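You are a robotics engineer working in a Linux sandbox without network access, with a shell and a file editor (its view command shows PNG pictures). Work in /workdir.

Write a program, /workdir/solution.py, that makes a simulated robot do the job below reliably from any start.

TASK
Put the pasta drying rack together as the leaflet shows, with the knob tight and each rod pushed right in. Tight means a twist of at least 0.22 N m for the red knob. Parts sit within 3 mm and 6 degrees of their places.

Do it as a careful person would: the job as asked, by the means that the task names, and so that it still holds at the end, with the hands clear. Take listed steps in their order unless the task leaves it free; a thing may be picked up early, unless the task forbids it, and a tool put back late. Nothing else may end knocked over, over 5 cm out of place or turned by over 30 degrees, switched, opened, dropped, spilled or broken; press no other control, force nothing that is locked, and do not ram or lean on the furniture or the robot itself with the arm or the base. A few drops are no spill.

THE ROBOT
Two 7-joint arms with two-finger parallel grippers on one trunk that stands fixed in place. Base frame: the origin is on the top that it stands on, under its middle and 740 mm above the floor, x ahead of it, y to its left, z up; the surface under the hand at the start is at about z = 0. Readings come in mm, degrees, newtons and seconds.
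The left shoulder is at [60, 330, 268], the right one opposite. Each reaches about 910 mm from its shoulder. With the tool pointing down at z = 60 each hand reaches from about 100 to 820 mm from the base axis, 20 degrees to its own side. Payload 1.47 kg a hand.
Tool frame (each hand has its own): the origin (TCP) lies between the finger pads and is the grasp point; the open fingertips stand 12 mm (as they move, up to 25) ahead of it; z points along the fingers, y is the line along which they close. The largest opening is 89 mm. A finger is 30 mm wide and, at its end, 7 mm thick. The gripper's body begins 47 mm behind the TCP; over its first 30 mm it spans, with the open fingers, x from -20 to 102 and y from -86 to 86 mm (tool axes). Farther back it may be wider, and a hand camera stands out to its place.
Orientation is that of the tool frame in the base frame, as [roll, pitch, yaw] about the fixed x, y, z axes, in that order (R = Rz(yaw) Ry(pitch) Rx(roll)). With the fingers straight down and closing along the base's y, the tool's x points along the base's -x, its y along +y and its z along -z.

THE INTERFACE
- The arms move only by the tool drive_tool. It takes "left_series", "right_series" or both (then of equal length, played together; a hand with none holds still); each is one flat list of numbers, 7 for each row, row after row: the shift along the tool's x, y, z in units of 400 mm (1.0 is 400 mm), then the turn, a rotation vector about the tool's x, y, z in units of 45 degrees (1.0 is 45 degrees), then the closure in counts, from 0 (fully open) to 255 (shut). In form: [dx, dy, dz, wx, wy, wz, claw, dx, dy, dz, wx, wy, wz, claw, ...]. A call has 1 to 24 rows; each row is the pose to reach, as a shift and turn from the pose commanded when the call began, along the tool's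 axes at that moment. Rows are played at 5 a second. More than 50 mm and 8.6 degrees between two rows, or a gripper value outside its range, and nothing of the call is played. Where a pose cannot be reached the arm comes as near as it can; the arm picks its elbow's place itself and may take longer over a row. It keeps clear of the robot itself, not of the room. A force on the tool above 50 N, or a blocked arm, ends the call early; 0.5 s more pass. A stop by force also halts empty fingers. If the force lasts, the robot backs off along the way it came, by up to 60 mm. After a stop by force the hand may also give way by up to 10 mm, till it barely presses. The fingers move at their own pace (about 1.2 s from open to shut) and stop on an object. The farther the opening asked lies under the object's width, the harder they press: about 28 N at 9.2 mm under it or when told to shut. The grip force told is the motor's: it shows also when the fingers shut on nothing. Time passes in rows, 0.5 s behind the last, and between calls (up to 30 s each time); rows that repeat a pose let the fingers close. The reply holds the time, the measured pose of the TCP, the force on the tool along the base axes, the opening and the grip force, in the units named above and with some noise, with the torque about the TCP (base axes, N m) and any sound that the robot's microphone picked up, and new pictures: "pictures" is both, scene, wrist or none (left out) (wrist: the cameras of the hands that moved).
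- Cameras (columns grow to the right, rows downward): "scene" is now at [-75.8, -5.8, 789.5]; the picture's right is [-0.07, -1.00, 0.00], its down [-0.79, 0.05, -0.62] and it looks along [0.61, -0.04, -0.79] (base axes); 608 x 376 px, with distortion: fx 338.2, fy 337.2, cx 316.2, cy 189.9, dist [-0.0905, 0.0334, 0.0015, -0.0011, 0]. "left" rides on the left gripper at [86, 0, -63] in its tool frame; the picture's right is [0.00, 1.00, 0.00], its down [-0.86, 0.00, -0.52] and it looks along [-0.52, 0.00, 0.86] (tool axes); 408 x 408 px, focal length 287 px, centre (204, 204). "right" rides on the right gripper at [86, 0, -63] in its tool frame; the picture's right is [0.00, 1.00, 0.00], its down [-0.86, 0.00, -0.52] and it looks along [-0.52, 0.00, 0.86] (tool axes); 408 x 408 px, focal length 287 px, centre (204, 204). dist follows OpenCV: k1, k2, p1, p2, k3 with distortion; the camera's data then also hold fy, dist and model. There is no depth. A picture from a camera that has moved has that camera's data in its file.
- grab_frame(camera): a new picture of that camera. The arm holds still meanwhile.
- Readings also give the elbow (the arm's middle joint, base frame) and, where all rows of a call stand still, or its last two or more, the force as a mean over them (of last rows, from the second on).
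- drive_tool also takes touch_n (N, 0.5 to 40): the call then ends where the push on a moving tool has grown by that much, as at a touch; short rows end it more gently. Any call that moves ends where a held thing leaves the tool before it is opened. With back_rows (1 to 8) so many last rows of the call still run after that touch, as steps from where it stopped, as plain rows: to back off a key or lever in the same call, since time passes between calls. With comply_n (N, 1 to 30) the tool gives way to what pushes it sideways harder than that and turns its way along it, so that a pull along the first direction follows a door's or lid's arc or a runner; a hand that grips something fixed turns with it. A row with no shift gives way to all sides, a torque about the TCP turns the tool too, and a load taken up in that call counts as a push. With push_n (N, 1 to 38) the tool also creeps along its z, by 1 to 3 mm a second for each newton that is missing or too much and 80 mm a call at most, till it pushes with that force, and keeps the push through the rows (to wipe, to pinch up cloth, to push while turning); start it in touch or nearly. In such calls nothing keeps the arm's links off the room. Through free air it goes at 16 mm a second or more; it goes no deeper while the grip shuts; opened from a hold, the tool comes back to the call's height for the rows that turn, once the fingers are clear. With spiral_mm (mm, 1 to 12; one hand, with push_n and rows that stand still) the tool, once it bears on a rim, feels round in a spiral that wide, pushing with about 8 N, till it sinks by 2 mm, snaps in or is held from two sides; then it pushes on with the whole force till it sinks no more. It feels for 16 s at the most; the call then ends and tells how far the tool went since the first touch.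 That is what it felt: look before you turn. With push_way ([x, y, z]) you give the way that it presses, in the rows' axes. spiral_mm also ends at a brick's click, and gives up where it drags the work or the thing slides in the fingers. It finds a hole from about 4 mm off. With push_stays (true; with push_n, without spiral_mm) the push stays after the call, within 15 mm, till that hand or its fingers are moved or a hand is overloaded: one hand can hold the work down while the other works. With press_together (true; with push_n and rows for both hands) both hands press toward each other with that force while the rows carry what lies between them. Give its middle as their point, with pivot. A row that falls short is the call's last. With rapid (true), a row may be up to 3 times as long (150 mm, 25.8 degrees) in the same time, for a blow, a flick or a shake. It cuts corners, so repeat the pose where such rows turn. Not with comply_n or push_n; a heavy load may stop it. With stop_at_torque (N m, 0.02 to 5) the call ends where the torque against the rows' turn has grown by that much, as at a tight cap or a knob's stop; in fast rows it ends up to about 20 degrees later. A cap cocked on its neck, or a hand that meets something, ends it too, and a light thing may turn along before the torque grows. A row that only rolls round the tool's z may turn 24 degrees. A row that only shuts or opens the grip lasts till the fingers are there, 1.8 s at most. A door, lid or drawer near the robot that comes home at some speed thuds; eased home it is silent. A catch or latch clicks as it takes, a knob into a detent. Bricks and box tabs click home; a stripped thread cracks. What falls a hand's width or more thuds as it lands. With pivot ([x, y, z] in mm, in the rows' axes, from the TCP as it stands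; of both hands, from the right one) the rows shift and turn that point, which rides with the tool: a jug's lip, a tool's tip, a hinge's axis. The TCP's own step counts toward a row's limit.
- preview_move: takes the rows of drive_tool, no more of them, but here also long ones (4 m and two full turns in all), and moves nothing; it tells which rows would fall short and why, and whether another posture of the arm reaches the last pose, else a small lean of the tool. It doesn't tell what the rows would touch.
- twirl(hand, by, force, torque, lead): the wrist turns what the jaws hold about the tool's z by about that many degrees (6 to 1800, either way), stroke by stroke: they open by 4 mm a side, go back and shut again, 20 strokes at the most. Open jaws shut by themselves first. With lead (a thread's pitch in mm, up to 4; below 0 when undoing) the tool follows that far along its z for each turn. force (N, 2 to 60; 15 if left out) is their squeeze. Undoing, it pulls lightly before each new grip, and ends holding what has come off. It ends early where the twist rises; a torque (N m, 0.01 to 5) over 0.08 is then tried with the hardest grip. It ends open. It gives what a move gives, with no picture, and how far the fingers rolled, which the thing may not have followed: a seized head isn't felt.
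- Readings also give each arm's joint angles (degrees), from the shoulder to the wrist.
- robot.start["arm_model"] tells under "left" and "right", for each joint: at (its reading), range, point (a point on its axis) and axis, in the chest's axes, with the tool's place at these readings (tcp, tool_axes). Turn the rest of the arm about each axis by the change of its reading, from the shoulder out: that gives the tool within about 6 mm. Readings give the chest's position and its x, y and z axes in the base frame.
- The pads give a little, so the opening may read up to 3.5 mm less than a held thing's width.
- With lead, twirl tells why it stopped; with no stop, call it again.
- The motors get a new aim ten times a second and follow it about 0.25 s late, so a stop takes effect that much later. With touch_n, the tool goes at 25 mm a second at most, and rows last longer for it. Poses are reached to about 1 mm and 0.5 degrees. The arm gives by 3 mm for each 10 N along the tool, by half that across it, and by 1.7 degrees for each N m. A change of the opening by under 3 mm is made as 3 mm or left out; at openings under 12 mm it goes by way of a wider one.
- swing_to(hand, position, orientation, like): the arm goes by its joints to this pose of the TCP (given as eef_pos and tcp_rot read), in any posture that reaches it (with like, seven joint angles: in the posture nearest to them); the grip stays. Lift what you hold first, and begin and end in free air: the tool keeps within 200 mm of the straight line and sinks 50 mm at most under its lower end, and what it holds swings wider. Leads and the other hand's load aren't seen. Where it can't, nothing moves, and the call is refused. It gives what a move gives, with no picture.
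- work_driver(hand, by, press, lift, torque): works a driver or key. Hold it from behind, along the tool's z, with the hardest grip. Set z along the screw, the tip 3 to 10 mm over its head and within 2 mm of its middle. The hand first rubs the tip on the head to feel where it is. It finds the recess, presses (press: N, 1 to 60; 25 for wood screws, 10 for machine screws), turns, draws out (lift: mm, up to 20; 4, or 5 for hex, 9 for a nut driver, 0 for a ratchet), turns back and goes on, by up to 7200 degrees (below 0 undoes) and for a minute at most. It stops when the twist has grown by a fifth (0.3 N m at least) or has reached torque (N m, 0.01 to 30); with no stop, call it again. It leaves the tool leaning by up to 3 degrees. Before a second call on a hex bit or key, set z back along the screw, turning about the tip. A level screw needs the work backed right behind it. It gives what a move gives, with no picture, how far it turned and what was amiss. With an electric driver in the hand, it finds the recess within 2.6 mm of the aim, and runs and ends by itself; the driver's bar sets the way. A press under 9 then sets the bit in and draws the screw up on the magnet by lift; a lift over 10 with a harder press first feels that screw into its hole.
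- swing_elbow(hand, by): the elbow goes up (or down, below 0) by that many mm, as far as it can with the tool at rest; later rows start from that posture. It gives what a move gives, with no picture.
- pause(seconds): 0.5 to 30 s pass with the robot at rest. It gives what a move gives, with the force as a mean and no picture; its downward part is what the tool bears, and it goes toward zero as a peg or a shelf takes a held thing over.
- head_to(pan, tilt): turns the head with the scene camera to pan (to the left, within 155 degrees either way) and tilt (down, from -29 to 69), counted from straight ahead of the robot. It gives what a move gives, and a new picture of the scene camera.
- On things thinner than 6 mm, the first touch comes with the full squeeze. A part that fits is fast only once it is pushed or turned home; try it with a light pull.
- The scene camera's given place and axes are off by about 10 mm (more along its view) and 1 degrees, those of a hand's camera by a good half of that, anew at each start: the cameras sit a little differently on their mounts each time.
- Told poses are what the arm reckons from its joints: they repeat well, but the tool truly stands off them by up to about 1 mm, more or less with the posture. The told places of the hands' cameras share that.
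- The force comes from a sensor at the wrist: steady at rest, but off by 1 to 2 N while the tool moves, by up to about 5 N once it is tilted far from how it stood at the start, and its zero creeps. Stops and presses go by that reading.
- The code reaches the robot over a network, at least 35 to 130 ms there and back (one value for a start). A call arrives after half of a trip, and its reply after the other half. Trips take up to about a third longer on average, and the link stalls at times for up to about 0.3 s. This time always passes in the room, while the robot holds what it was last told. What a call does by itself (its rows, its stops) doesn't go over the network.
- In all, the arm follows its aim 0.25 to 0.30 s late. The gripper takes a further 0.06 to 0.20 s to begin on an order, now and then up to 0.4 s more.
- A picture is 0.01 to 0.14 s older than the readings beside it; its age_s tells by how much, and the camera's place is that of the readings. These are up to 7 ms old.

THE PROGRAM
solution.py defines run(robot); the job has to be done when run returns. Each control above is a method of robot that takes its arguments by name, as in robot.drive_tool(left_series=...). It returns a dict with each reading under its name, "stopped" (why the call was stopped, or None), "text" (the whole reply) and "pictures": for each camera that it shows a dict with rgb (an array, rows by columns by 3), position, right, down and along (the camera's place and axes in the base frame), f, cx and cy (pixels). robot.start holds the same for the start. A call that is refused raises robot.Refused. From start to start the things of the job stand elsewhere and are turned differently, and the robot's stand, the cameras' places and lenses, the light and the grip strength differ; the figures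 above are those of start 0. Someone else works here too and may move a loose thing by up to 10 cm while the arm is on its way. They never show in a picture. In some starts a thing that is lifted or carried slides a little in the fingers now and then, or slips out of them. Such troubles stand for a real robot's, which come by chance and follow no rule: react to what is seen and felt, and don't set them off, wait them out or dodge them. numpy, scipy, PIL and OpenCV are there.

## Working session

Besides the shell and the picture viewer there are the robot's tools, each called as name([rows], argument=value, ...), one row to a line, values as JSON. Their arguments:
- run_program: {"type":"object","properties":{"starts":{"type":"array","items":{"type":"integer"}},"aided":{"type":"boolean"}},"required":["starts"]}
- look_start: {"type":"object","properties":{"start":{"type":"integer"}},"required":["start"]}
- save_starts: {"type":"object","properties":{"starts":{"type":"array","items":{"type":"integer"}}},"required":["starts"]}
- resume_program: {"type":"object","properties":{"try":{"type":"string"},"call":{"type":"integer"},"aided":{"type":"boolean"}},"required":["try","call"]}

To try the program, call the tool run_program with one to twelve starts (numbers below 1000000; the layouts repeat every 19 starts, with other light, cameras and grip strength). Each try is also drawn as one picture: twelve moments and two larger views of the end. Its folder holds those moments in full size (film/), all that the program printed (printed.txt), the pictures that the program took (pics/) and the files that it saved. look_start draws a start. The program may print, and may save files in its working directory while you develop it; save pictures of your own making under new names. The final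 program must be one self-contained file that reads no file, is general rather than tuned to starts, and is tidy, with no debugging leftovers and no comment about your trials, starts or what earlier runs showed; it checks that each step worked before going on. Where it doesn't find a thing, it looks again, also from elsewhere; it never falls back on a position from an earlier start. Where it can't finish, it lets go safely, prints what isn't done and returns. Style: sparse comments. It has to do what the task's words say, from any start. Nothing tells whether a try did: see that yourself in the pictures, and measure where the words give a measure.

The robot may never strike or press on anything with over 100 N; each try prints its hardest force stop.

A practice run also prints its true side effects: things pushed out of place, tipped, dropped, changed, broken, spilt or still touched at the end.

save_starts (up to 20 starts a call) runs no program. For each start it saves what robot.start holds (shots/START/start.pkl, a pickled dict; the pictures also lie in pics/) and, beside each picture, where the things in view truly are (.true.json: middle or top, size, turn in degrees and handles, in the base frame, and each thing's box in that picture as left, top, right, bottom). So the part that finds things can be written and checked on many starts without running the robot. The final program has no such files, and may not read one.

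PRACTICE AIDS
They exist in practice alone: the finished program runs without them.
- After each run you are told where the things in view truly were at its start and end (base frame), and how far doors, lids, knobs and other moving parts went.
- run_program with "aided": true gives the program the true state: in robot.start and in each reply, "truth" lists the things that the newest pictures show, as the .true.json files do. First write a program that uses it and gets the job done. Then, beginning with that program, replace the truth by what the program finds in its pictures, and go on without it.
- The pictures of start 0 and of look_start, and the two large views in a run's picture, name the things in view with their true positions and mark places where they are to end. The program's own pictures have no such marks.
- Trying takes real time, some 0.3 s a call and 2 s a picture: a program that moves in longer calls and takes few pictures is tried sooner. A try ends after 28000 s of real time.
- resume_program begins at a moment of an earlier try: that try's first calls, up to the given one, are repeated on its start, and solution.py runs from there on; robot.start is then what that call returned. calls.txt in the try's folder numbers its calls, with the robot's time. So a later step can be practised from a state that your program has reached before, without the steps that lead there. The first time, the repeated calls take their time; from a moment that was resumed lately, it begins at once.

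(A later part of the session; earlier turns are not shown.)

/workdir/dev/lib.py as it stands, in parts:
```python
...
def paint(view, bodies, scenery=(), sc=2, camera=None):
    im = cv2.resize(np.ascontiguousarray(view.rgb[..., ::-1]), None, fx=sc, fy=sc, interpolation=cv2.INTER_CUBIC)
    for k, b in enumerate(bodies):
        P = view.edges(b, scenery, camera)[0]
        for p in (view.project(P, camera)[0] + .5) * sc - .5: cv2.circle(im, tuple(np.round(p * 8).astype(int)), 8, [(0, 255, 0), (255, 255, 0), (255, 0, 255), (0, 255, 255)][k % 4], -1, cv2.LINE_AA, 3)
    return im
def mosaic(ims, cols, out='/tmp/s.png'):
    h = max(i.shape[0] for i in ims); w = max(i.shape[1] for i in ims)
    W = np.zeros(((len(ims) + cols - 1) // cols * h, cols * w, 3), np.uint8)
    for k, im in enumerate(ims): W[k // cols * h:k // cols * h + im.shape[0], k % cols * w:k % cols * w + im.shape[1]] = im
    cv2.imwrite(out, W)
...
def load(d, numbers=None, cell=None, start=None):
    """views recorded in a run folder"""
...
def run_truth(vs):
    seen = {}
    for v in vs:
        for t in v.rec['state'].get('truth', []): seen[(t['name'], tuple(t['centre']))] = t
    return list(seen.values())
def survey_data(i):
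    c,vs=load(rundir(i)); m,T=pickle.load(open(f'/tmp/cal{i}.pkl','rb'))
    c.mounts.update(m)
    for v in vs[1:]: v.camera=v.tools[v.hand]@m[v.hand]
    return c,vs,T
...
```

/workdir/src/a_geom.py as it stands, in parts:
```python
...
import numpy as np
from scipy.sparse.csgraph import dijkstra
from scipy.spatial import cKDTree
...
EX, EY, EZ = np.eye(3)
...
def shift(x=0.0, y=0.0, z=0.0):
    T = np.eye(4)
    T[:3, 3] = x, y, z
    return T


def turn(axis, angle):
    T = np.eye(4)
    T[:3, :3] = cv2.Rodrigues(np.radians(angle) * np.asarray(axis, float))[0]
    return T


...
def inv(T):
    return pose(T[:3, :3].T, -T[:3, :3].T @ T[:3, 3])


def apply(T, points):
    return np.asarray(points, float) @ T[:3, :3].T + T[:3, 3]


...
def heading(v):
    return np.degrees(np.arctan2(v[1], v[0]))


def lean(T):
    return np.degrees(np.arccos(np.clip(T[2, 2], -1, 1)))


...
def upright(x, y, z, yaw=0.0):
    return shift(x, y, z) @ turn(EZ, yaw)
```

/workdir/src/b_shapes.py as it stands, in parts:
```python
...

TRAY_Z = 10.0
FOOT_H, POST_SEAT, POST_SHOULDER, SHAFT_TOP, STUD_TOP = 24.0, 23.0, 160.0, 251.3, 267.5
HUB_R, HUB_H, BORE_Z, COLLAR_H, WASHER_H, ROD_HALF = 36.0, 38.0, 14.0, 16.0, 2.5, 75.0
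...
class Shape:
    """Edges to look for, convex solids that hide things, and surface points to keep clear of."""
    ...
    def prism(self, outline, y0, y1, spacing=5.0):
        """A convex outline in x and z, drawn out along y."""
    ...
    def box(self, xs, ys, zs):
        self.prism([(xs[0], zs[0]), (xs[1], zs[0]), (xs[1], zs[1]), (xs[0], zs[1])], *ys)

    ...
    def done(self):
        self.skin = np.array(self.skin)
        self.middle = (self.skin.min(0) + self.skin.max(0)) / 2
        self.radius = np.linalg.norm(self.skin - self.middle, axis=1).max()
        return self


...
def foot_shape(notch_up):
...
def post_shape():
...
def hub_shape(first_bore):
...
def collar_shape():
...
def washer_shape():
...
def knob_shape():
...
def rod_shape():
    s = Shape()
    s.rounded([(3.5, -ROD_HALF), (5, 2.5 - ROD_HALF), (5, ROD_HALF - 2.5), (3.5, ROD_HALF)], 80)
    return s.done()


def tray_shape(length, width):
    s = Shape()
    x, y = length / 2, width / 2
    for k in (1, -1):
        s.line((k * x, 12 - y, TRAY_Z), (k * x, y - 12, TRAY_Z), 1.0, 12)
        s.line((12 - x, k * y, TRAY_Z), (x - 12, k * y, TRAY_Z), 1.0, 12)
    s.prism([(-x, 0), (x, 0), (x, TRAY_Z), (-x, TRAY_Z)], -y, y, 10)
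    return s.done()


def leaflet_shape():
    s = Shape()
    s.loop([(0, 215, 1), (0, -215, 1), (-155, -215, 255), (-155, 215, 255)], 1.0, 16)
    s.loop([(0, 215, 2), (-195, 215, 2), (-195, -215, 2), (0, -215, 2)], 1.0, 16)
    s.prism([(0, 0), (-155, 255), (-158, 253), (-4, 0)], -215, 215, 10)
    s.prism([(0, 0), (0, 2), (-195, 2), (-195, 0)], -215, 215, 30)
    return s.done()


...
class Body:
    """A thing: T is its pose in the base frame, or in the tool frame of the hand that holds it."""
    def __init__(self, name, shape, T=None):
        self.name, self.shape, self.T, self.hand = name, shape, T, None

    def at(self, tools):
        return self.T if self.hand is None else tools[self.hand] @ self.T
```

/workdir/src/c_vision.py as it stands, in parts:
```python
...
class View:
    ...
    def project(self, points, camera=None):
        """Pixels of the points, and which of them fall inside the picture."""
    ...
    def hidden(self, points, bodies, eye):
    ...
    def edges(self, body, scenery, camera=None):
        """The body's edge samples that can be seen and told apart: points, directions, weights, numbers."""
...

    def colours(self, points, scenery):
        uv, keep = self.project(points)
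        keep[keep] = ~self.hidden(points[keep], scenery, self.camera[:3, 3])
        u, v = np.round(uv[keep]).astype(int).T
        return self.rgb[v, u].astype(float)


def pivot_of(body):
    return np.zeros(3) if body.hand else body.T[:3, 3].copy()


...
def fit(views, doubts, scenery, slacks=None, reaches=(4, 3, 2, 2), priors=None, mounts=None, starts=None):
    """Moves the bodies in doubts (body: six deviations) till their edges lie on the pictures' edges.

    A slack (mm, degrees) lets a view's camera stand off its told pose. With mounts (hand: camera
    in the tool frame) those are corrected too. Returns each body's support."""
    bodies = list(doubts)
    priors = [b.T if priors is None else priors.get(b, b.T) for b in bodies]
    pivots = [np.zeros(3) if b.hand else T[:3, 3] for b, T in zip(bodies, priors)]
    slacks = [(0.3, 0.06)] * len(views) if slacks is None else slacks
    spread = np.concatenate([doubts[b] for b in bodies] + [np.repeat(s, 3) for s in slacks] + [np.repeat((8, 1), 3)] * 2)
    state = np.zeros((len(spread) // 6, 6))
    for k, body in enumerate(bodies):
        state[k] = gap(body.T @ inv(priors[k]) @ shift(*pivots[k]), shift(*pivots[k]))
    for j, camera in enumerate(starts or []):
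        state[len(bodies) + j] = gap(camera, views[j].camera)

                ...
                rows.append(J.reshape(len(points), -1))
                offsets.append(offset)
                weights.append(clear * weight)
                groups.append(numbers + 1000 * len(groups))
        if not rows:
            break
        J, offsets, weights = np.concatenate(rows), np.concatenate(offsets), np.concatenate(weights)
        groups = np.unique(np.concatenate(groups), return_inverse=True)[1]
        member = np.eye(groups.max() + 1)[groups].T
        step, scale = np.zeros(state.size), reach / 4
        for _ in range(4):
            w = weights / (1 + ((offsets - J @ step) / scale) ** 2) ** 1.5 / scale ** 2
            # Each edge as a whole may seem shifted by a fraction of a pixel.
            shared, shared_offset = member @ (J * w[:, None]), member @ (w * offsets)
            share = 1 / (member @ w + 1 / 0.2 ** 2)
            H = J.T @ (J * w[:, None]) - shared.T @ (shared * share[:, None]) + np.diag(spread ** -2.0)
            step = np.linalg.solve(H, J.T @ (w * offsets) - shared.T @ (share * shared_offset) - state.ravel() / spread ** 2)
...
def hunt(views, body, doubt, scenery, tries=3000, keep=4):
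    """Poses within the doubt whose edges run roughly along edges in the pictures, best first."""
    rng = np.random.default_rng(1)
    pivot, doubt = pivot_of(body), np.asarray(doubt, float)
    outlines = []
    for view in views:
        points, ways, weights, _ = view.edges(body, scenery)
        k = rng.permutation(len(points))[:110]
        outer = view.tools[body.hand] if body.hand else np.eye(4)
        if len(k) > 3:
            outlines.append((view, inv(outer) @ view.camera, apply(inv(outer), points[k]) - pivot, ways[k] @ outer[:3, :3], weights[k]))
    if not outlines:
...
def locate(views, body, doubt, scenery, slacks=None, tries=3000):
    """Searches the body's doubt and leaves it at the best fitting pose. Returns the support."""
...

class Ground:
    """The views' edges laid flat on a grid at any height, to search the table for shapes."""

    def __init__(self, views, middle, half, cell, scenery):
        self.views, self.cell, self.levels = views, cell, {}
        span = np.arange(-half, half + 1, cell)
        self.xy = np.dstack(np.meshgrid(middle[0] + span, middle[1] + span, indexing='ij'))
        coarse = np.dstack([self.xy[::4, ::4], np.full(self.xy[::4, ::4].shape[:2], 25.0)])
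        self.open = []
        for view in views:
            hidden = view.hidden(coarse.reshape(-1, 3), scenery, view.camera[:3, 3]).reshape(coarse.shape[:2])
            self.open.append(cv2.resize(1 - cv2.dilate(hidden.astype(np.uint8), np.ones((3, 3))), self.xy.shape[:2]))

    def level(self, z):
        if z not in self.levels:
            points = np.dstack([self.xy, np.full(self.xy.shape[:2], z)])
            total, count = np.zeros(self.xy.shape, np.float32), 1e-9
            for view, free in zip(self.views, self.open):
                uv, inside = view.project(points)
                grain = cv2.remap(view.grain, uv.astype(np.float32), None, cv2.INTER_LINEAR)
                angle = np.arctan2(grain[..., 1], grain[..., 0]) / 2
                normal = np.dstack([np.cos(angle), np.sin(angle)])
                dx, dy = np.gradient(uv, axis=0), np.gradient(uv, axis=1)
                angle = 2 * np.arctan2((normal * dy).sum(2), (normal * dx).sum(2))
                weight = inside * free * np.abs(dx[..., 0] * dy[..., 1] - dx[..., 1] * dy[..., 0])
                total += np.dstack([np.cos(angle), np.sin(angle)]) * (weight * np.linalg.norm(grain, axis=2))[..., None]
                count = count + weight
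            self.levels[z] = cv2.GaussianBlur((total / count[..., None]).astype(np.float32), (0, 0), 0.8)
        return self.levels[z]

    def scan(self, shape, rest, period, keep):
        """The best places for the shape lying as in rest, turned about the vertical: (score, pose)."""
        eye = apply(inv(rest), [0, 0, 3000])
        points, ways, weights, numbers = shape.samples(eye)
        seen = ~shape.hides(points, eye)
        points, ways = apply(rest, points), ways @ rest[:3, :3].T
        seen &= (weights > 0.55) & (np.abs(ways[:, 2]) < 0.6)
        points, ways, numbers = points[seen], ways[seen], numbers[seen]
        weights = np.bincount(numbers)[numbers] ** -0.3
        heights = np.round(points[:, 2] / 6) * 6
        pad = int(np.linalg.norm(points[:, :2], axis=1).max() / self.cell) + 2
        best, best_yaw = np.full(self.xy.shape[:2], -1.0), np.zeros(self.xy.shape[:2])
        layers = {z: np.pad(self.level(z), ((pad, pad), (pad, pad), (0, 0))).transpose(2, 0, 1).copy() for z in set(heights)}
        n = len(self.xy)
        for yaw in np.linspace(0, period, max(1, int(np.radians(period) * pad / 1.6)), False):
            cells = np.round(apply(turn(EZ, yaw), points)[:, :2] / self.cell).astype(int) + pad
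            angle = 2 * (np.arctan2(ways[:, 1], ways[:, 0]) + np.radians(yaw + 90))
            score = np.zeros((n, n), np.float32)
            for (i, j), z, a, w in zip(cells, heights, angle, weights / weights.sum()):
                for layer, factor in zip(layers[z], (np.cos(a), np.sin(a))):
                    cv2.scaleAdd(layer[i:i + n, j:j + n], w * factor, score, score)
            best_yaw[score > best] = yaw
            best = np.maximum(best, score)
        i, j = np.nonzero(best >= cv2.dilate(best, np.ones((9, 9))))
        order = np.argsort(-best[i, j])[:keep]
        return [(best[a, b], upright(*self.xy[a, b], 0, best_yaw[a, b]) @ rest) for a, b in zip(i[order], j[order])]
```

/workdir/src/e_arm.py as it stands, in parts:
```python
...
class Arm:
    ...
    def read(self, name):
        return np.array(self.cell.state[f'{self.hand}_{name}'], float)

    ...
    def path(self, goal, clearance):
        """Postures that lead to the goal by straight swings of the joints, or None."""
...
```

View /tmp/s.png

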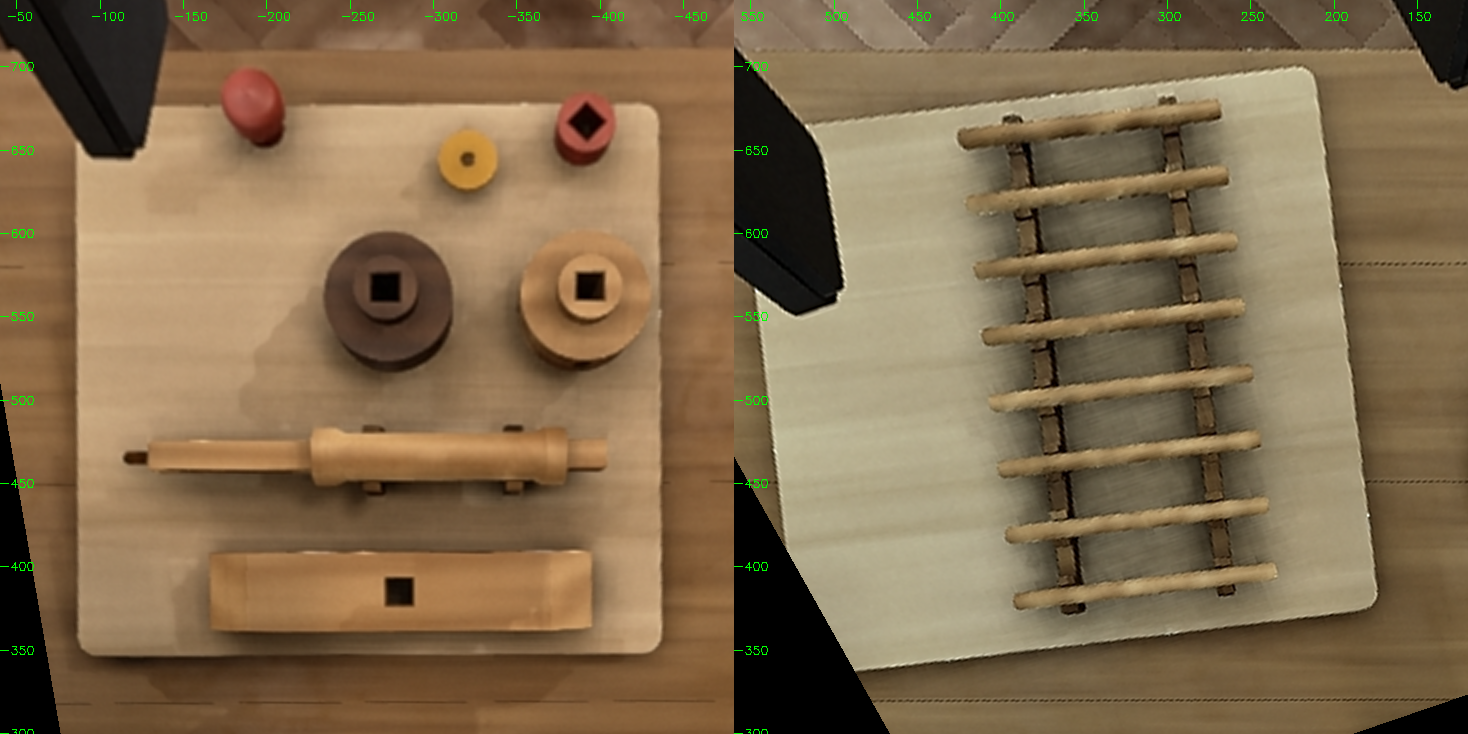

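```bash
cd /workdir && cat > dev/t_col.py <<'EOF'
from lib import *
shapes={'notched foot':foot_shape(True),'arched foot':foot_shape(False),'rack post':post_shape(),'pale hub':hub_shape(0),'dark hub':hub_shape(45),
 'red collar':collar_shape(),'brass washer':washer_shape(),'red knob':knob_shape()}
for i in map(int,sys.argv[1:]):
    c,vs,TF=survey_data(i); tr=run_truth(vs); out={}
    line=f'{i:2d}'
    for t in tr:
        n=t['name']
        if n not in shapes: continue
        b=Body(n,shapes[n]); views=[vs[2],vs[7]] if n!='notched foot' else [vs[3],vs[4]]
        R=turn(EZ,t['yaw'])
        if n=='rack post': R=turn(EZ,t['yaw']+180)@turn(EX,-90)
        b.T=shift(*t['centre'])@R@shift(*-b.shape.middle)
        tilt=t.get('tilt',0) if n!='rack post' else 0
        if tilt>3:
            res=[]
            for a in range(0,360,45):
                b.T=shift(*t['centre'])@turn(turn(EZ,a)[:3,0],tilt)@R@shift(*-b.shape.middle)
                res.append((locate(views,b,(2,2,2,8,8,10),[],tries=800),b.T))
            s,b.T=max(res,key=lambda r:r[0])
        else: s=locate(views,b,(1,1,1,1,1,2),[],tries=300)
        e=apply(b.T,b.shape.middle)-t['centre']
        sk=b.shape.skin; 
        col=np.median(views[0].colours(apply(b.T,sk),[b]),0); ref=np.median(views[0].rgb.reshape(-1,3),0)
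        line+=f' |{n[:2]+n.split()[1][0]} {s:.2f} {np.abs(e).max():.1f}'+(f' t{tilt:.0f}/{lean(b.T):.0f}' if tilt>3 else '')
        out[n]=(b.T,[v.colours(apply(b.T,sk),[b]) for v in views],[np.median(v.rgb.reshape(-1,3),0) for v in views])
    print(line)
    pickle.dump(out,open(f'/tmp/ref{i}.pkl','wb'))
EOF
cd dev && (python3 t_col.py 0 1 2 3 4 5 6 7 8 9 > /tmp/o1 & python3 t_col.py 10 11 12 13 14 15 16 17 18 > /tmp/o2; wait); cat /tmp/o1 /tmp/o2
cat > /tmp/a.py <<'EOF'
import pickle,numpy as np
np.set_printoptions(precision=2,suppress=True,linewidth=200)
R=[pickle.load(open(f'/tmp/ref{i}.pkl','rb')) for i in range(19)]
for n in R[0]:
    A=[];B=[]
    for r in R:
        if n not in r: continue
        for col,ref in zip(r[n][1],r[n][2]):
            if len(col)>5:
                m=np.median(col,0); A.append([np.log(m[0]/m[1]),np.log(m[1]/m[2]),np.log(m.mean())]); m=m/ref; B.append([np.log(m[0]/m[1]),np.log(m[1]/m[2]),np.log(m.mean())])
    A=np.array(A);B=np.array(B)
    print(n.ljust(13),'raw',A.min(0),A.max(0),'rel',B.min(0),B.max(0))
EOF
python3 /tmp/a.py
```

```text
 0 |nof 0.87 0.3 |arf 0.84 0.4 |rap 0.68 0.7 |pah 0.83 1.0 t12/12 |rec 0.88 0.4 |dah 0.88 0.4 |brw 0.89 0.3 |rek 0.91 0.1
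 1 |nof 0.80 1.0 |arf 0.82 1.5 |rap 0.71 1.3 |pah 0.73 2.1 |rec 0.83 1.7 |dah 0.80 2.1 |brw 0.87 1.9 |rek 0.77 1.9
 2 |nof 0.85 1.2 |arf 0.83 1.1 |rap 0.65 1.4 |pah 0.77 0.6 |rec 0.84 0.8 |dah 0.85 1.0 |brw 0.86 0.9 |rek 0.77 1.2
 3 |nof 0.82 0.5 |arf 0.88 0.9 |rap 0.70 0.6 |pah 0.82 0.2 |rec 0.88 0.7 |dah 0.87 0.4 |brw 0.88 0.4 |rek 0.77 0.7
 4 |nof 0.84 0.3 |arf 0.87 0.7 |rap 0.68 0.6 |pah 0.85 1.3 t14/13 |rec 0.82 1.0 |dah 0.85 0.6 |brw 0.77 0.7 |rek 0.83 0.7
 5 |nof 0.86 0.3 |arf 0.83 0.6 |rap 0.66 0.4 |pah 0.83 0.2 |rec 0.92 1.2 |dah 0.86 0.6 |brw 0.87 0.4 |rek 0.85 0.5
 6 |nof 0.81 0.2 |arf 0.85 0.4 |rap 0.66 0.7 |pah 0.74 0.3 |rec 0.83 1.0 |dah 0.83 0.4 |brw 0.82 0.3 |rek 0.75 0.6
 7 |nof 0.88 0.5 |arf 0.82 1.0 |rap 0.61 1.1 |pah 0.73 1.4 |rec 0.76 1.2 |dah 0.84 1.3 |brw 0.87 1.2 |rek 0.89 1.0
 8 |nof 0.84 0.2 |arf 0.83 0.7 |rap 0.61 0.3 |pah 0.75 1.5 t14/14 |rec 0.85 0.5 |dah 0.80 0.2 |brw 0.88 0.6 |rek 0.78 0.5
 9 |nof 0.80 0.5 |arf 0.86 0.8 |rap 0.67 1.2 |pah 0.78 0.6 |rec 0.00 0.0 t36/36 |dah 0.82 0.5 |brw 0.83 0.6 |rek 0.83 0.7
10 |nof 0.89 0.3 |arf 0.88 0.7 |rap 0.71 0.3 |pah 0.86 0.3 |rec 0.88 0.6 |dah 0.88 0.5 |brw 0.87 0.7 |rek 0.89 0.7
11 |nof 0.76 0.3 |arf 0.76 0.4 |rap 0.54 0.4 |pah 0.76 0.4 t16/16 |rec 0.76 0.3 |dah 0.78 0.5 |brw 0.82 0.5 |rek 0.83 0.4
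12 |nof 0.86 0.5 |arf 0.85 0.3 |rap 0.71 0.6 |pah 0.86 1.1 t16/15 |rec 0.82 2.2 t26/25 |dah 0.88 0.8 |brw 0.87 1.1 |rek 0.85 1.4
13 |nof 0.85 1.2 |arf 0.84 0.7 |rap 0.68 0.4 |pah 0.85 1.2 |rec 0.00 0.0 t24/24 |dah 0.84 1.5 |brw 0.86 1.1 |rek 0.81 1.5
14 |nof 0.84 0.4 |arf 0.85 0.3 |rap 0.71 0.8 |pah 0.77 0.8 |rec 0.86 0.8 |dah 0.86 0.7 |brw 0.88 1.4 |rek 0.79 0.9
15 |nof 0.89 0.5 |arf 0.87 1.0 |rap 0.72 0.2 |pah 0.79 0.8 |rec 0.87 1.0 |dah 0.91 0.7 |brw 0.86 1.1 |rek 0.88 0.7
16 |nof 0.85 0.7 |arf 0.86 0.6 |rap 0.65 0.3 |pah 0.82 0.4 |rec 0.85 0.9 |dah 0.81 0.6 |brw 0.88 0.6 |rek 0.80 0.8
17 |nof 0.86 0.4 |arf 0.88 0.1 |rap 0.71 0.7 |pah 0.77 0.6 |rec 0.86 0.8 |dah 0.84 0.4 |brw 0.89 0.7 |rek 0.83 0.7
18 |nof 0.82 0.0 |arf 0.86 0.4 |rap 0.75 0.7 |pah 0.75 0.7 |rec 0.82 0.3 |dah 0.86 0.6 |brw 0.88 0.8 |rek 0.79 0.6
notched foot  raw [0.22 0.32 4.53] [0.37 0.57 5.09] rel [-0.05 -0.04  0.06] [0.02 0.05 0.42]
arched foot   raw [0.22 0.34 4.56] [0.39 0.58 5.15] rel [-0.01 -0.03 -0.08] [0.08 0.12 0.29]
rack post     raw [0.19 0.35 4.49] [0.41 0.6  5.03] rel [-0.05  0.01 -0.22] [0.06 0.12 0.14]
pale hub      raw [0.16 0.26 3.84] [0.48 0.88 5.03] rel [-0.06 -0.05 -0.78] [0.14 0.4  0.15]
red collar    raw [0.26 0.1  4.01] [0.85 0.48 4.85] rel [ 0.04 -0.23 -0.62] [0.56 0.03 0.02]
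dark hub      raw [0.21 0.12 3.87] [0.46 0.5  4.56] rel [-0.04 -0.18 -0.71] [ 0.14  0.01 -0.26]
brass washer  raw [0.02 0.39 4.11] [0.45 1.   5.39] rel [-0.3   0.03 -0.67] [0.14 0.64 0.64]
red knob      raw [0.49 0.13 4.28] [0.89 0.41 4.9 ] rel [ 0.27 -0.21 -0.48] [ 0.58 -0.04 -0.08]
numpy/_core/fromnumeric.py:3860: RuntimeWarning: Mean of empty slice.
  return _methods._mean(a, axis=axis, dtype=dtype,
numpy/_core/_methods.py:136: RuntimeWarning: invalid value encountered in divide
  ret = um.true_divide(
numpy/_core/fromnumeric.py:3860: RuntimeWarning: Mean of empty slice.
  return _methods._mean(a, axis=axis, dtype=dtype,
numpy/_core/_methods.py:136: RuntimeWarning: invalid value encountered in divide
  ret = um.true_divide(
```

```bash
cd /workdir && python3 - <<'EOF'
s=open('src/c_vision.py').read()
old=s[s.index("    def colours(self"):s.index("def pivot_of")]
new='''    def tint(self, body, scenery):
        """Redness, yellowness and lightness (against its surroundings) of the body's lit side, if most of it shows."""
        T = body.at(self.tools)
        points = apply(T, body.shape.skin[::len(body.shape.skin) // 300 + 1])
        uv, keep = self.project(points)
        keep[keep] = ~self.hidden(points[keep], [b for b in scenery if b is not body], self.camera[:3, 3])
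        if keep.mean() < 0.5:
            return None
        inner = np.zeros(self.rgb.shape[:2], np.uint8)
        cv2.fillConvexPoly(inner, cv2.convexHull(np.round(uv[keep]).astype(np.int32)), 1)
        around = cv2.dilate(inner, np.ones((21, 21))) > cv2.dilate(inner, np.ones((5, 5)))
        pixels = self.rgb[cv2.erode(inner, np.ones((3, 3))) > 0] + 1.0
        if len(pixels) < 12:
            return None
        r, g, b = np.log(np.median(pixels[pixels.sum(1) >= np.median(pixels.sum(1))], 0))
        return np.array([r - g, g - b, r - np.log(np.percentile(self.rgb[around, 0], 75) + 1.0)])


'''
s=s.replace(old,new)
open('src/c_vision.py','w').write(s)
EOF
cat > /tmp/a.py <<'EOF'
import sys; sys.path.insert(0,'/workdir/dev')
from lib import *
shapes={'notched foot':foot_shape(True),'arched foot':foot_shape(False),'rack post':post_shape(),'pale hub':hub_shape(0),'dark hub':hub_shape(45),
 'red collar':collar_shape(),'brass washer':washer_shape(),'red knob':knob_shape()}
A={n:[] for n in shapes}
for i in range(19):
    c,vs,TF=survey_data(i); R=pickle.load(open(f'/tmp/ref{i}.pkl','rb'))
    bodies=[Body(n,shapes[n],R[n][0]) for n in R]
    for b in bodies:
        for v in vs[1:]:
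            t=v.tint(b,bodies)
            if t is not None: A[b.name].append(np.r_[t,t[0]-t[1]])
for n,a in A.items():
    print(n.ljust(13),len(a),'min',np.min(a,0),'5%',np.percentile(a,5,0),'95%',np.percentile(a,95,0),'max',np.max(a,0))
EOF
python3 /tmp/a.py
```

```text
notched foot  134 min [ 0.16  0.26  0.15 -0.26] 5% [ 0.18  0.32  0.24 -0.21] 95% [ 0.33  0.49  0.51 -0.1 ] max [ 0.34  0.52  0.55 -0.06]
arched foot   57 min [ 0.17  0.32  0.02 -0.24] 5% [ 0.19  0.35  0.13 -0.22] 95% [ 0.35  0.5   0.39 -0.11] max [ 0.36  0.53  0.52 -0.08]
rack post     57 min [ 0.15  0.22 -0.04 -0.28] 5% [ 0.17  0.3   0.04 -0.22] 95% [ 0.31  0.48  0.31 -0.09] max [ 0.36  0.54  0.39 -0.07]
pale hub      52 min [ 0.14  0.19 -0.32 -0.24] 5% [ 0.17  0.24 -0.19 -0.2 ] 95% [ 0.34  0.49  0.19 -0.02] max [0.35 0.52 0.36 0.08]
dark hub      63 min [ 0.16  0.1  -0.98 -0.06] 5% [ 0.2   0.13 -0.87 -0.  ] 95% [ 0.43  0.4  -0.46  0.13] max [ 0.46  0.48 -0.38  0.14]
red collar    88 min [ 0.35  0.01 -0.45  0.16] 5% [ 0.45  0.07 -0.39  0.26] 95% [0.89 0.33 0.09 0.6 ] max [0.94 0.36 0.36 0.64]
brass washer  59 min [-0.01  0.02 -0.87 -0.69] 5% [ 0.02  0.15 -0.46 -0.64] 95% [ 0.38  0.95  0.22 -0.07] max [0.57 1.13 0.29 0.3 ]
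red knob      56 min [ 0.42  0.03 -0.61  0.35] 5% [ 0.57  0.06 -0.45  0.36] 95% [0.8  0.28 0.08 0.57] max [0.85 0.34 0.19 0.65]
```

```bash
cd /workdir && python3 - <<'EOF'
s=open('src/a_geom.py').read()
s=s.replace("from scipy.sparse.csgraph import dijkstra","from scipy.sparse import csr_matrix\nfrom scipy.sparse.csgraph import dijkstra")
open('src/a_geom.py','w').write(s)

s=open('src/b_shapes.py').read()
old=s[s.index("def tray_shape"):s.index("def leaflet_shape")]
new='''def tray_shape():
    s = Shape()
    x, y = TRAY_HALF
    for k in (1, -1):
        s.line((k * x, 12 - y, TRAY_Z), (k * x, y - 12, TRAY_Z), 1.0, 12)
        s.line((12 - x, k * y, TRAY_Z), (x - 12, k * y, TRAY_Z), 1.0, 12)
    s.prism([(-x, 0), (x, 0), (x, TRAY_Z), (-x, TRAY_Z)], -y, y, 8)
    return s.done()


def props_shape(places, half_width, half_length, height):
    """Blocks on a tray, at these places along x, that carry a part."""
    s = Shape()
    for x in places:
        s.box((x - half_width, x + half_width), (-half_length, half_length), (TRAY_Z, height))
    return s.done()


'''
s=s.replace(old,new)
s=s.replace("TRAY_Z = 10.0\n","TRAY_Z, TRAY_HALF = 10.0, (165.0, 175.0)\n")
s=s.replace("""        self.name, self.shape, self.T, self.hand = name, shape, T, None

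""","""        self.name, self.shape, self.T, self.hand = name, shape, T, None
        self.pivot = shape.middle

""")
open('src/b_shapes.py','w').write(s)

s=open('src/c_vision.py').read()
s=s.replace('''def pivot_of(body):
    return np.zeros(3) if body.hand else body.T[:3, 3].copy()
''','''def pivot_of(body, T):
    return np.zeros(3) if body.hand else apply(T, body.pivot)
''')
s=s.replace("pivots = [np.zeros(3) if b.hand else T[:3, 3] for b, T in zip(bodies, priors)]","pivots = [pivot_of(b, T) for b, T in zip(bodies, priors)]")
s=s.replace("pivot, doubt = pivot_of(body), np.asarray(doubt, float)","pivot, doubt = pivot_of(body, body.T), np.asarray(doubt, float)")
s=s.replace("member = np.eye(groups.max() + 1)[groups].T","member = csr_matrix((np.ones(len(groups)), (groups, np.arange(len(groups)))))")
old=s[s.index("class Ground:"):s.index("    def scan(")]
new='''class Ground:
    """The views' edges laid flat on a grid at any height over table and trays, to search for shapes."""

    def __init__(self, views, area, cell, scenery=(), trays=()):
        self.cell, self.levels = cell, {}
        spans = [np.arange(low, high, cell) for low, high in zip(np.min(area, 0)[:2], np.max(area, 0)[:2])]
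        self.points = np.dstack([*np.meshgrid(*spans, indexing='ij'), np.zeros((len(spans[0]), len(spans[1])))])
        self.points[..., 2] = floor_at(self.points, trays)
        coarse = self.points[::4, ::4] + 20 * EZ
        self.views = []
        for view in views:
            free = view.project(coarse)[1]
            free[free] = ~view.hidden(coarse[free], scenery, view.camera[:3, 3])
            free = cv2.resize(cv2.erode(free.astype(np.uint8), np.ones((3, 3))), self.points.shape[1::-1])
            if free.sum() > 50:
                i, j = np.nonzero(free)
                window = np.s_[i.min():i.max() + 2, j.min():j.max() + 2]
                self.views.append((view, window, free[window]))

    def level(self, z):
        if z not in self.levels:
            total, count = np.zeros(self.points.shape[:2] + (2,)), np.full(self.points.shape[:2], 1e-9)
            for view, window, free in self.views:
                uv, inside = view.project(self.points[window] + z * EZ)
                grain = cv2.remap(view.grain, uv.astype(np.float32), None, cv2.INTER_LINEAR)
                angle = np.arctan2(grain[..., 1], grain[..., 0]) / 2
                normal = np.dstack([np.cos(angle), np.sin(angle)])
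                dx, dy = np.gradient(view.project(self.points[window] * [1, 1, 0] + z * EZ)[0], axis=(0, 1))
                angle = 2 * np.arctan2((normal * dy).sum(2), (normal * dx).sum(2))
                weight = inside * free * np.abs(dx[..., 0] * dy[..., 1] - dx[..., 1] * dy[..., 0])
                total[window] += np.dstack([np.cos(angle), np.sin(angle)]) * (weight * np.linalg.norm(grain, axis=2))[..., None]
                count[window] += weight
            self.levels[z] = cv2.GaussianBlur((total / count[..., None]).astype(np.float32), (0, 0), 0.8)
        return self.levels[z]

'''
s=s.replace(old,new)
old=s[s.index("        heights = np.round(points"):]
new='''        heights = np.round(points[:, 2] / 5) * 5
        pad = int(np.linalg.norm(points[:, :2], axis=1).max() / self.cell) + 2
        m, n = self.points.shape[:2]
        best, best_yaw = np.full((m, n), -1.0, np.float32), np.zeros((m, n))
        layers = {z: np.pad(self.level(z), ((pad, pad), (pad, pad), (0, 0))).transpose(2, 0, 1).copy() for z in set(heights)}
        for yaw in np.linspace(0, period, max(1, int(np.radians(period) * pad / 1.6)), False):
            cells = np.round(apply(turn(EZ, yaw), points)[:, :2] / self.cell).astype(int) + pad
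            angle = 2 * (np.arctan2(ways[:, 1], ways[:, 0]) + np.radians(yaw + 90))
            score = np.zeros((m, n), np.float32)
            for (i, j), z, a, w in zip(cells, heights, angle, weights / weights.sum()):
                for layer, factor in zip(layers[z], (np.cos(a), np.sin(a))):
                    cv2.scaleAdd(layer[i:i + m, j:j + n], w * factor, score, score)
            best_yaw[score > best] = yaw
            best = np.maximum(best, score)
        i, j = np.nonzero(best >= cv2.dilate(best, np.ones((9, 9))))
        order = np.argsort(-best[i, j])[:keep]
        return [(best[a, b], upright(*self.points[a, b], best_yaw[a, b]) @ rest) for a, b in zip(i[order], j[order])]


def floor_at(points, trays):
    """The height of the table or tray under these points."""
    z = np.zeros(np.shape(points)[:-1])
    for tray in trays:
        z = np.where((np.abs(apply(inv(tray.T), points)[..., :2]) < TRAY_HALF).all(-1), TRAY_Z, z)
    return z
'''
s=s.replace(old,new)
open('src/c_vision.py','w').write(s)
EOF
cat > dev/t_tray.py <<'EOF'
from lib import *
for i in map(int,sys.argv[1:]):
    c,vs,TF=survey_data(i)
    L=vs[1].rec['bodies'][0][1]; t0=time.time()
    views=[vs[k] for k in (1,2,3,7,8,11)]
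    area=apply(L,[(x,y,0) for x in (-30,480) for y in (-640,640)])
    g=Ground(views,area,6)
    line=f'{i:2d}'; trays=[]
    for s,T in g.scan(tray_shape(),np.eye(4),180,4):
        b=Body('tray',tray_shape(),T)
        f=locate(views,b,(5,5,.5,.1,.1,1.5),[],tries=400); trays.append((f,b))
        line+=f' |{s:.2f} {f:.2f} {b.T[:2,3].round()} {heading(b.T[:3,0]):.0f}'
    print(line,round(time.time()-t0,1))
    pickle.dump([b.T for f,b in sorted(trays,key=lambda r:-r[0])[:2]],open(f'/tmp/tray{i}.pkl','wb'))
EOF
cd dev && (python3 t_tray.py 0 1 2 3 4 5 6 7 8 9 > /tmp/o1 & python3 t_tray.py 10 11 12 13 14 15 16 17 18 > /tmp/o2; wait); cat /tmp/o1 /tmp/o2
```

```text
 0 |0.42 0.96 [518. 373.] 177 |0.40 0.88 [ 513. -260.] -0 |0.30 0.49 [625.  79.] 90 |0.29 0.32 [622.  28.] 88 1.9
 1 |0.48 0.72 [ 511. -260.] -0 |0.46 0.90 [526. 348.] 2 |0.30 0.32 [537. 264.] 90 |0.26 0.48 [ 571. -260.] -0 1.6
 2 |0.50 0.82 [ 512. -260.] 0 |0.38 0.94 [517. 366.] 7 |0.27 0.51 [ 609. -260.] 0 |0.27 0.46 [533.  79.] 90 1.6
 3 |0.47 0.86 [ 513. -260.] -0 |0.38 0.92 [512. 333.] 2 |0.26 0.56 [ 575. -260.] -0 |0.24 0.51 [534.  80.] 90 1.6
 4 |0.48 0.82 [ 513. -360.] -0 |0.43 0.88 [502. 252.] 178 |0.27 0.29 [602. -91.] 88 |0.25 0.38 [ 623. -360.] -0 1.8
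 5 |0.48 0.96 [511. 295.] 4 |0.48 0.86 [ 513. -260.] -0 |0.27 0.37 [607. -49.] 4 |0.26 0.47 [ 451. -260.] -0 1.8
 6 |0.46 0.89 [499. 366.] 1 |0.41 0.82 [ 514. -260.] 0 |0.30 0.59 [ 484. -260.] 0 |0.27 0.52 [431. 364.] 1 1.6
 7 |0.41 0.90 [ 514. -264.] 1 |0.37 0.95 [510. 356.] -0 |0.28 0.37 [625.   6.] -0 |0.26 0.56 [ 626. -263.] 1 1.7
 8 |0.52 0.92 [509. 203.] 2 |0.32 0.48 [615. 206.] 2 |0.31 0.86 [ 513. -360.] -0 |0.30 0.52 [511. 145.] 2 1.5
 9 |0.52 0.83 [ 513. -261.] 0 |0.37 0.94 [513. 341.] 177 |0.26 0.53 [ 576. -261.] 0 |0.25 0.40 [530.  -1.] 87 1.4
10 |0.45 0.96 [510. 375.] 1 |0.44 0.83 [ 513. -260.] -0 |0.26 0.59 [576. 376.] 1 |0.26 0.39 [534.  80.] 90 1.6
11 |0.43 0.85 [ 513. -160.] -0 |0.31 0.94 [499. 457.] -1 |0.30 0.42 [ 623. -161.] -0 |0.28 0.50 [654. 446.] 89 1.4
12 |0.49 0.85 [ 514. -260.] 0 |0.41 0.95 [513. 338.] 175 |0.28 0.50 [ 626. -259.] 0 |0.25 0.47 [ 444. -260.] 0 1.7
13 |0.51 0.86 [ 688. -245.] 45 |0.48 0.96 [258. 164.] 45 |0.28 0.50 [363. 268.] 45 |0.27 0.54 [ 739. -194.] 45 1.7
14 |0.53 0.93 [519. 217.] 178 |0.35 0.85 [ 513. -360.] -0 |0.29 0.52 [593. 214.] 177 |0.26 0.48 [621. 212.] 178 1.6
15 |0.56 0.96 [512. 254.] 3 |0.32 0.89 [ 514. -365.] 1 |0.28 0.51 [516. 190.] 3 |0.27 0.50 [619. 260.] 3 1.5
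16 |0.44 0.78 [ 463. -210.] -0 |0.31 0.94 [474. 393.] -1 |0.28 0.48 [ 576. -210.] -0 |0.25 0.41 [575.  51.] 89 1.6
17 |0.51 0.92 [527. 305.] 2 |0.33 0.89 [ 514. -310.] -0 |0.31 0.55 [462. 303.] 2 |0.29 0.43 [531. 169.] 2 1.7
18 |0.53 0.87 [ 514. -260.] 0 |0.49 0.91 [494. 289.] 1 |0.30 0.56 [ 626. -260.] 0 |0.30 0.49 [ 465. -260.] 0 1.6
```

```bash
cd /workdir && cat > src/f_parts.py <<'EOF'
# ---------------------------------------------------------------- finding the parts

class Part(Body):
    """A loose part. Its rests are the ways it may lie: (pose on the floor, period of yaw, doubt in its lean)."""

    def __init__(self, name, shape, colour, rests, twins, grasps):
        super().__init__(name, shape)
        self.colour, self.rests, self.twins, self.grasps = colour, rests, twins, grasps


def resting(shape, R=np.eye(4), period=360, lean_doubt=1.0, lift=0.0):
    skin = apply(R, shape.skin)
    return shift(*-apply(R, shape.middle)[:2], lift - skin[:, 2].min()) @ R, period, lean_doubt


def spins(n):
    return [turn(EZ, 360 * k / n) for k in range(n)]


def make_parts():
    side, parts = turn(EY, 90), []
    for name in ('notched foot', 'arched foot'):
        s = foot_shape(name == 'notched foot')
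        rests = [resting(s, period=180), resting(s, period=180, lean_doubt=4, lift=4)]
        parts.append(Part(name, s, 'pale', rests, spins(2), foot_grasps()))
    s = post_shape()
    rests = [resting(s, side, lift=9), resting(s, side, lean_doubt=3)]
    parts.append(Part('post', s, 'pale', rests, spins(4), post_grasps()))
    for name, first_bore in (('pale', 0), ('dark', 45)):
        s = hub_shape(first_bore)
        rests = [resting(s, period=90, lean_doubt=3), resting(s, period=90, lean_doubt=12), resting(s, side, lean_doubt=8),
                 resting(s, turn(EY, 180), 90, 10)]
        parts.append(Part(f'{name} hub', s, name, rests, spins(4), hub_grasps()))
    s = collar_shape()
    rests = [resting(s, period=90, lean_doubt=3), resting(s, turn(EY, 30), lean_doubt=10),
             resting(s, turn(EY, 30) @ turn(EZ, 45), lean_doubt=10), resting(s, side, 180, 20)]
    flip = shift(z=COLLAR_H) @ turn(EX, 180)
    parts.append(Part('collar', s, 'red', rests, spins(4) + [T @ flip for T in spins(4)], collar_grasps()))
    s = washer_shape()
    rests = [resting(s, period=1, lift=8), resting(s, period=1, lean_doubt=8)]
    flip = shift(z=WASHER_H) @ turn(EX, 180)
    parts.append(Part('washer', s, 'pale', rests, spins(12) + [T @ flip for T in spins(12)], washer_grasps()))
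    s = knob_shape()
    rests = [resting(s, period=1, lean_doubt=2), resting(s, turn(EY, 70), lean_doubt=12), resting(s, turn(EY, 180), 1, 15)]
    parts.append(Part('knob', s, 'red', rests, spins(12), knob_grasps()))
    s = rod_shape()
    rests = [resting(s, side, 180, lift=12), resting(s, side, 180, 3)]
    parts += [Part(f'rod {k + 1}', s, 'pale', rests, [], []) for k in range(8)]
    return parts


def colour_of(views, body, scenery):
    tints = [tint for tint in (view.tint(body, scenery) for view in views) if tint is not None]
    if not tints:
        return None
    red, yellow, light = np.median(tints, 0)
    return 'red' if red - yellow > 0.2 else 'dark' if light < -0.34 and red - yellow > -0.1 else 'pale'


def best_views(views, body, scenery, n):
    """The views that show most of the body, and largest."""
    middle = apply(body.T, body.shape.middle)
    worth = [view.edges(body, scenery)[2].sum() / np.linalg.norm(view.camera[:3, 3] - middle) for view in views]
    return [views[k] for k in np.argsort(worth)[::-1][:n] if worth[k] > 0.3 * max(worth)]


def overlaps(body, others):
    points = apply(body.T, body.shape.middle + 0.6 * (body.shape.skin[::7] - body.shape.middle))
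    for other in others:
        if other is not body and not other.hand:
            local = apply(inv(other.T), points)
            inside = sum((local @ faces[:, :3].T - faces[:, 3]).max(1) < 0 for faces in other.shape.solids)
            if (inside > 0).mean() > 0.3:
                return True
    return False


def search(part, views, ground, scenery, keep=8, sure=0.74, least=0.55):
    """Looks for the part all over the ground. Sets its pose and returns the support, or 0 if it isn't there."""
    old, best, others = part.T, (least, None), [b for b in scenery if b is not part]
    for rest, period, lean_doubt in part.rests:
        for _, part.T in ground.scan(part.shape, rest, period, keep):
            near = best_views(views, part, others, 3)
            if overlaps(part, others) or colour_of(near, part, others) != part.colour:
                continue
            slide = 2 + lean_doubt / 4
            doubt = (slide, slide, slide, lean_doubt, lean_doubt, 3 + lean_doubt)
            score = locate(near, part, doubt, others, [(0.7, 0.12)] * len(near), int(200 * lean_doubt))
            if score > best[0] and not overlaps(part, others):
                best = score, part.T
            if best[0] > sure:
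                break
        if best[0] > sure:
            break
    part.T = old if best[1] is None else best[1]
    return 0 if best[1] is None else best[0]
EOF
cat > src/g_grasp.py <<'EOF'
def foot_grasps(): return []
post_grasps = hub_grasps = collar_grasps = washer_grasps = knob_grasps = foot_grasps
EOF
cat > dev/t_find.py <<'EOF'
from lib import *
NAMES={'post':'rack post','collar':'red collar','washer':'brass washer','knob':'red knob'}
for i in map(int,sys.argv[1:]):
    c,vs,TF=survey_data(i); tr=run_truth(vs)
    L=vs[1].rec['bodies'][0][1]; t0=time.time()
    views=[vs[k] for k in (1,2,3,4,7,8,9,11)]
    area=apply(L,[(x,y,0) for x in (-30,480) for y in (-640,640)])
    trays=[Body('tray',tray_shape(),T) for T in pickle.load(open(f'/tmp/tray{i}.pkl','rb'))]
    scenery=[Body('leaflet',leaflet_shape(),L)]
    gs={k:Ground(views,area,k,scenery,trays) for k in (2,3)}
    line=f'{i:2d}'; scenery+=trays
    for p in make_parts():
        t1=time.time()
        s=search(p,views,gs[3 if p.shape.radius>100 else 2],scenery,keep=16 if 'rod' in p.name else 8)
        n='drying rod' if 'rod' in p.name else NAMES.get(p.name,p.name)
        if s:
            scenery.append(p); C=np.array([t['centre'] for t in tr if t['name']==n])
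            e=np.linalg.norm(C-apply(p.T,p.shape.middle),axis=1).min()
            if e>2.5 or s<.7 or time.time()-t1>6: line+=f' |{p.name} {s:.2f} e{e:.1f} {time.time()-t1:.0f}s'
        else: line+=f' |{p.name} MISSING'
    print(line,round(time.time()-t0,1),flush=True)
EOF
cd dev && export OMP_NUM_THREADS=1 OPENBLAS_NUM_THREADS=1 && (python3 t_find.py 0 1 2 3 4 5 6 7 8 9 > /tmp/o1 2>&1 & python3 t_find.py 10 11 12 13 14 15 16 17 18 > /tmp/o2 2>&1; wait); cat /tmp/o1 /tmp/o2
```

```text
Still running in the background as job /tmp/bash_jobs.1000/d2b15c33db39 (pid 2314).
```

```bash
cat /tmp/o1 /tmp/o2; uptime
```

```text
 0 |post 0.72 e1.5 8s |pale hub 0.84 e4.3 1s |rod 2 0.85 e632.6 3s |rod 3 0.73 e0.9 6s |rod 5 0.68 e0.7 6s |rod 6 0.68 e0.8 6s |rod 7 0.66 e2.3 5s |rod 8 0.63 e0.9 5s 49.7
 1 |post 0.72 e2.1 8s |pale hub 0.73 e2.8 10s |rod 5 0.67 e1.3 3s |rod 6 0.67 e1.2 3s |rod 7 0.65 e1.4 3s |rod 8 MISSING 43.9
 2 |post 0.68 e2.3 10s |rod 1 0.75 e605.4 4s |rod 3 0.68 e0.4 5s |rod 4 0.67 e1.2 5s |rod 5 0.67 e0.7 5s |rod 6 0.64 e0.5 4s |rod 7 0.64 e0.9 4s |rod 8 0.62 e526.1 4s 50.6
 3 |post 0.73 e1.8 11s |rod 1 0.67 e0.9 8s |rod 2 0.63 e0.9 7s |rod 3 0.63 e1.0 7s |rod 4 0.62 e1.4 7s |rod 5 0.61 e0.9 7s |rod 6 0.60 e58.3 6s |rod 7 0.58 e1.1 6s |rod 8 0.55 e358.6 5s 69.9
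 4 |post 0.73 e1.6 8s |rod 2 0.70 e1.4 4s |rod 3 0.69 e1.7 4s |rod 4 0.66 e1.4 4s |rod 5 0.64 e2.0 4s |rod 6 0.60 e1.6 3s |rod 7 0.58 e568.4 3s |rod 8 0.58 e1.6 3s 43.0
 5 |post 0.68 e0.9 10s |rod 2 0.73 e0.7 9s |rod 3 0.71 e1.5 9s |rod 4 0.71 e0.9 8s |rod 5 0.71 e1.0 8s |rod 6 0.70 e0.4 8s |rod 7 0.69 e0.9 7s |rod 8 0.67 e511.8 7s 73.7
 6 |post 0.67 e0.6 9s |rod 2 0.74 e617.3 6s |rod 3 0.66 e1.7 7s |rod 4 0.66 e1.3 6s |rod 5 0.65 e0.9 6s |rod 6 0.64 e101.6 6s |rod 7 0.64 e754.4 5s |rod 8 0.62 e2.1 5s 58.9
 7 |post 0.63 e1.4 8s |pale hub 0.73 e1.9 15s |rod 1 0.78 e585.8 6s |rod 2 0.70 e0.7 6s |rod 3 0.68 e579.8 7s |rod 4 0.68 e1.5 6s |rod 5 0.67 e1.1 5s |rod 6 0.67 e1.5 5s |rod 7 0.64 e1.2 5s |rod 8 0.64 e0.8 4s 71.3
 8 |post 0.64 e1.5 11s |pale hub 0.74 e9.6 1s |rod 1 0.71 e569.4 8s |rod 2 0.63 e1.0 8s |rod 3 0.60 e1.5 7s |rod 4 MISSING |rod 5 MISSING |rod 6 MISSING |rod 7 MISSING |rod 8 MISSING 71.4
 9 |post 0.70 e1.7 12s |collar MISSING |rod 1 0.69 e298.9 10s |rod 2 0.65 e0.9 8s |rod 3 0.63 e0.5 8s |rod 4 0.63 e1.2 8s |rod 5 0.62 e0.4 8s |rod 6 0.61 e0.3 8s |rod 7 0.59 e6.8 7s |rod 8 0.59 e262.7 7s 80.7
10 |post 0.73 e1.1 10s |rod 1 0.82 e620.0 3s |rod 2 0.74 e0.5 6s |rod 5 0.70 e589.4 5s |rod 6 0.67 e0.6 5s |rod 7 0.67 e0.8 4s |rod 8 0.64 e0.6 4s 52.8
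11 |post 0.63 e1.1 5s |rod 2 0.67 e571.9 5s |rod 3 0.66 e1.3 5s |rod 4 0.61 e1.1 4s |rod 5 0.60 e0.6 4s |rod 6 0.59 e13.3 4s |rod 7 0.58 e1.7 4s |rod 8 MISSING 44.0
12 |collar 0.83 e2.9 1s |rod 1 0.68 e575.5 5s |rod 2 0.65 e1.4 5s |rod 3 0.63 e0.9 4s |rod 4 0.59 e0.6 4s |rod 5 0.59 e0.6 4s |rod 6 0.56 e1.1 4s |rod 7 0.56 e0.7 4s |rod 8 MISSING 39.7
13 |post 0.70 e0.2 10s |rod 1 0.70 e1.1 5s |rod 2 0.67 e1.0 5s |rod 3 0.59 e671.7 4s |rod 4 0.59 e643.3 3s |rod 5 MISSING |rod 6 MISSING |rod 7 MISSING |rod 8 MISSING 47.5
14 |post 0.73 e1.7 9s |rod 1 0.78 e566.0 1s |rod 3 0.70 e1.2 7s |rod 4 0.70 e1.7 7s |rod 5 0.70 e1.5 7s |rod 6 0.65 e1.4 6s |rod 7 0.65 e1.7 6s |rod 8 0.59 e551.3 5s 55.7
15 |post 0.74 e0.8 8s |rod 1 0.70 e1.2 7s |rod 2 0.70 e1.4 6s |rod 3 0.69 e616.9 6s |rod 4 0.68 e0.9 6s |rod 5 0.67 e115.5 5s |rod 6 0.67 e1.5 5s |rod 7 0.63 e1.0 5s |rod 8 0.55 e63.0 4s 56.0
16 |post 0.68 e0.7 4s |rod 2 0.65 e3.0 5s |rod 3 0.64 e2.1 5s |rod 4 0.61 e1.9 4s |rod 5 0.58 e2.0 4s |rod 6 0.56 e8.0 4s |rod 7 MISSING |rod 8 MISSING 44.8
17 |rod 4 0.70 e0.9 5s |rod 5 0.65 e57.2 4s |rod 6 0.63 e1.1 4s |rod 7 0.63 e1.6 3s |rod 8 0.57 e0.3 3s 40.4
18 |rod 4 0.69 e501.4 5s |rod 5 0.66 e0.8 4s |rod 6 0.64 e1.1 4s |rod 7 0.64 e1.5 3s |rod 8 0.64 e493.9 3s 39.0
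 21:43:45 up  1:21,  0 users,  load average: 0.90, 1.41, 0.99
```

```bash
cd /workdir && cat > /tmp/a.py <<'EOF'
import sys; sys.path.insert(0,'/workdir/dev')
from lib import *
ims=[]
for i,k in ((8,11),(16,11),(13,11),(11,1)):
    c,vs,TF=survey_data(i); tr=run_truth(vs)
    rods=[Body('r',rod_shape(),shift(*t['centre'])@turn(EZ,t['yaw']+90)@turn(EY,90)) for t in tr if 'rod' in t['name']]
    v=vs[k]
    print(i,[round(float(fit([v],{r:(1,1,1,1,1,1)},rods)[r]),2) for r in rods])
    uv=v.project(np.array([r.T[:3,3] for r in rods]))[0].mean(0)
    im=paint(v,rods[::2],rods,sc=4); u,w=(uv*4).astype(int)
    ims.append(im[max(0,w-240):w+240,max(0,u-400):u+400])
mosaic(ims,2)
EOF
python3 /tmp/a.py
```

```text
8 [0.53, 0.51, 0.46, 0.39, 0.53, 0.62, 0.44, 0.71]
16 [0.64, 0.71, 0.6, 0.5, 0.54, 0.39, 0.66, 0.61]
13 [0.6, 0.68, 0.54, 0.55, 0.59, 0.62, 0.67, 0.61]
11 [0.72, 0.76, 0.81, 0.71, 0.65, 0.59, 0.6, 0.66]
```

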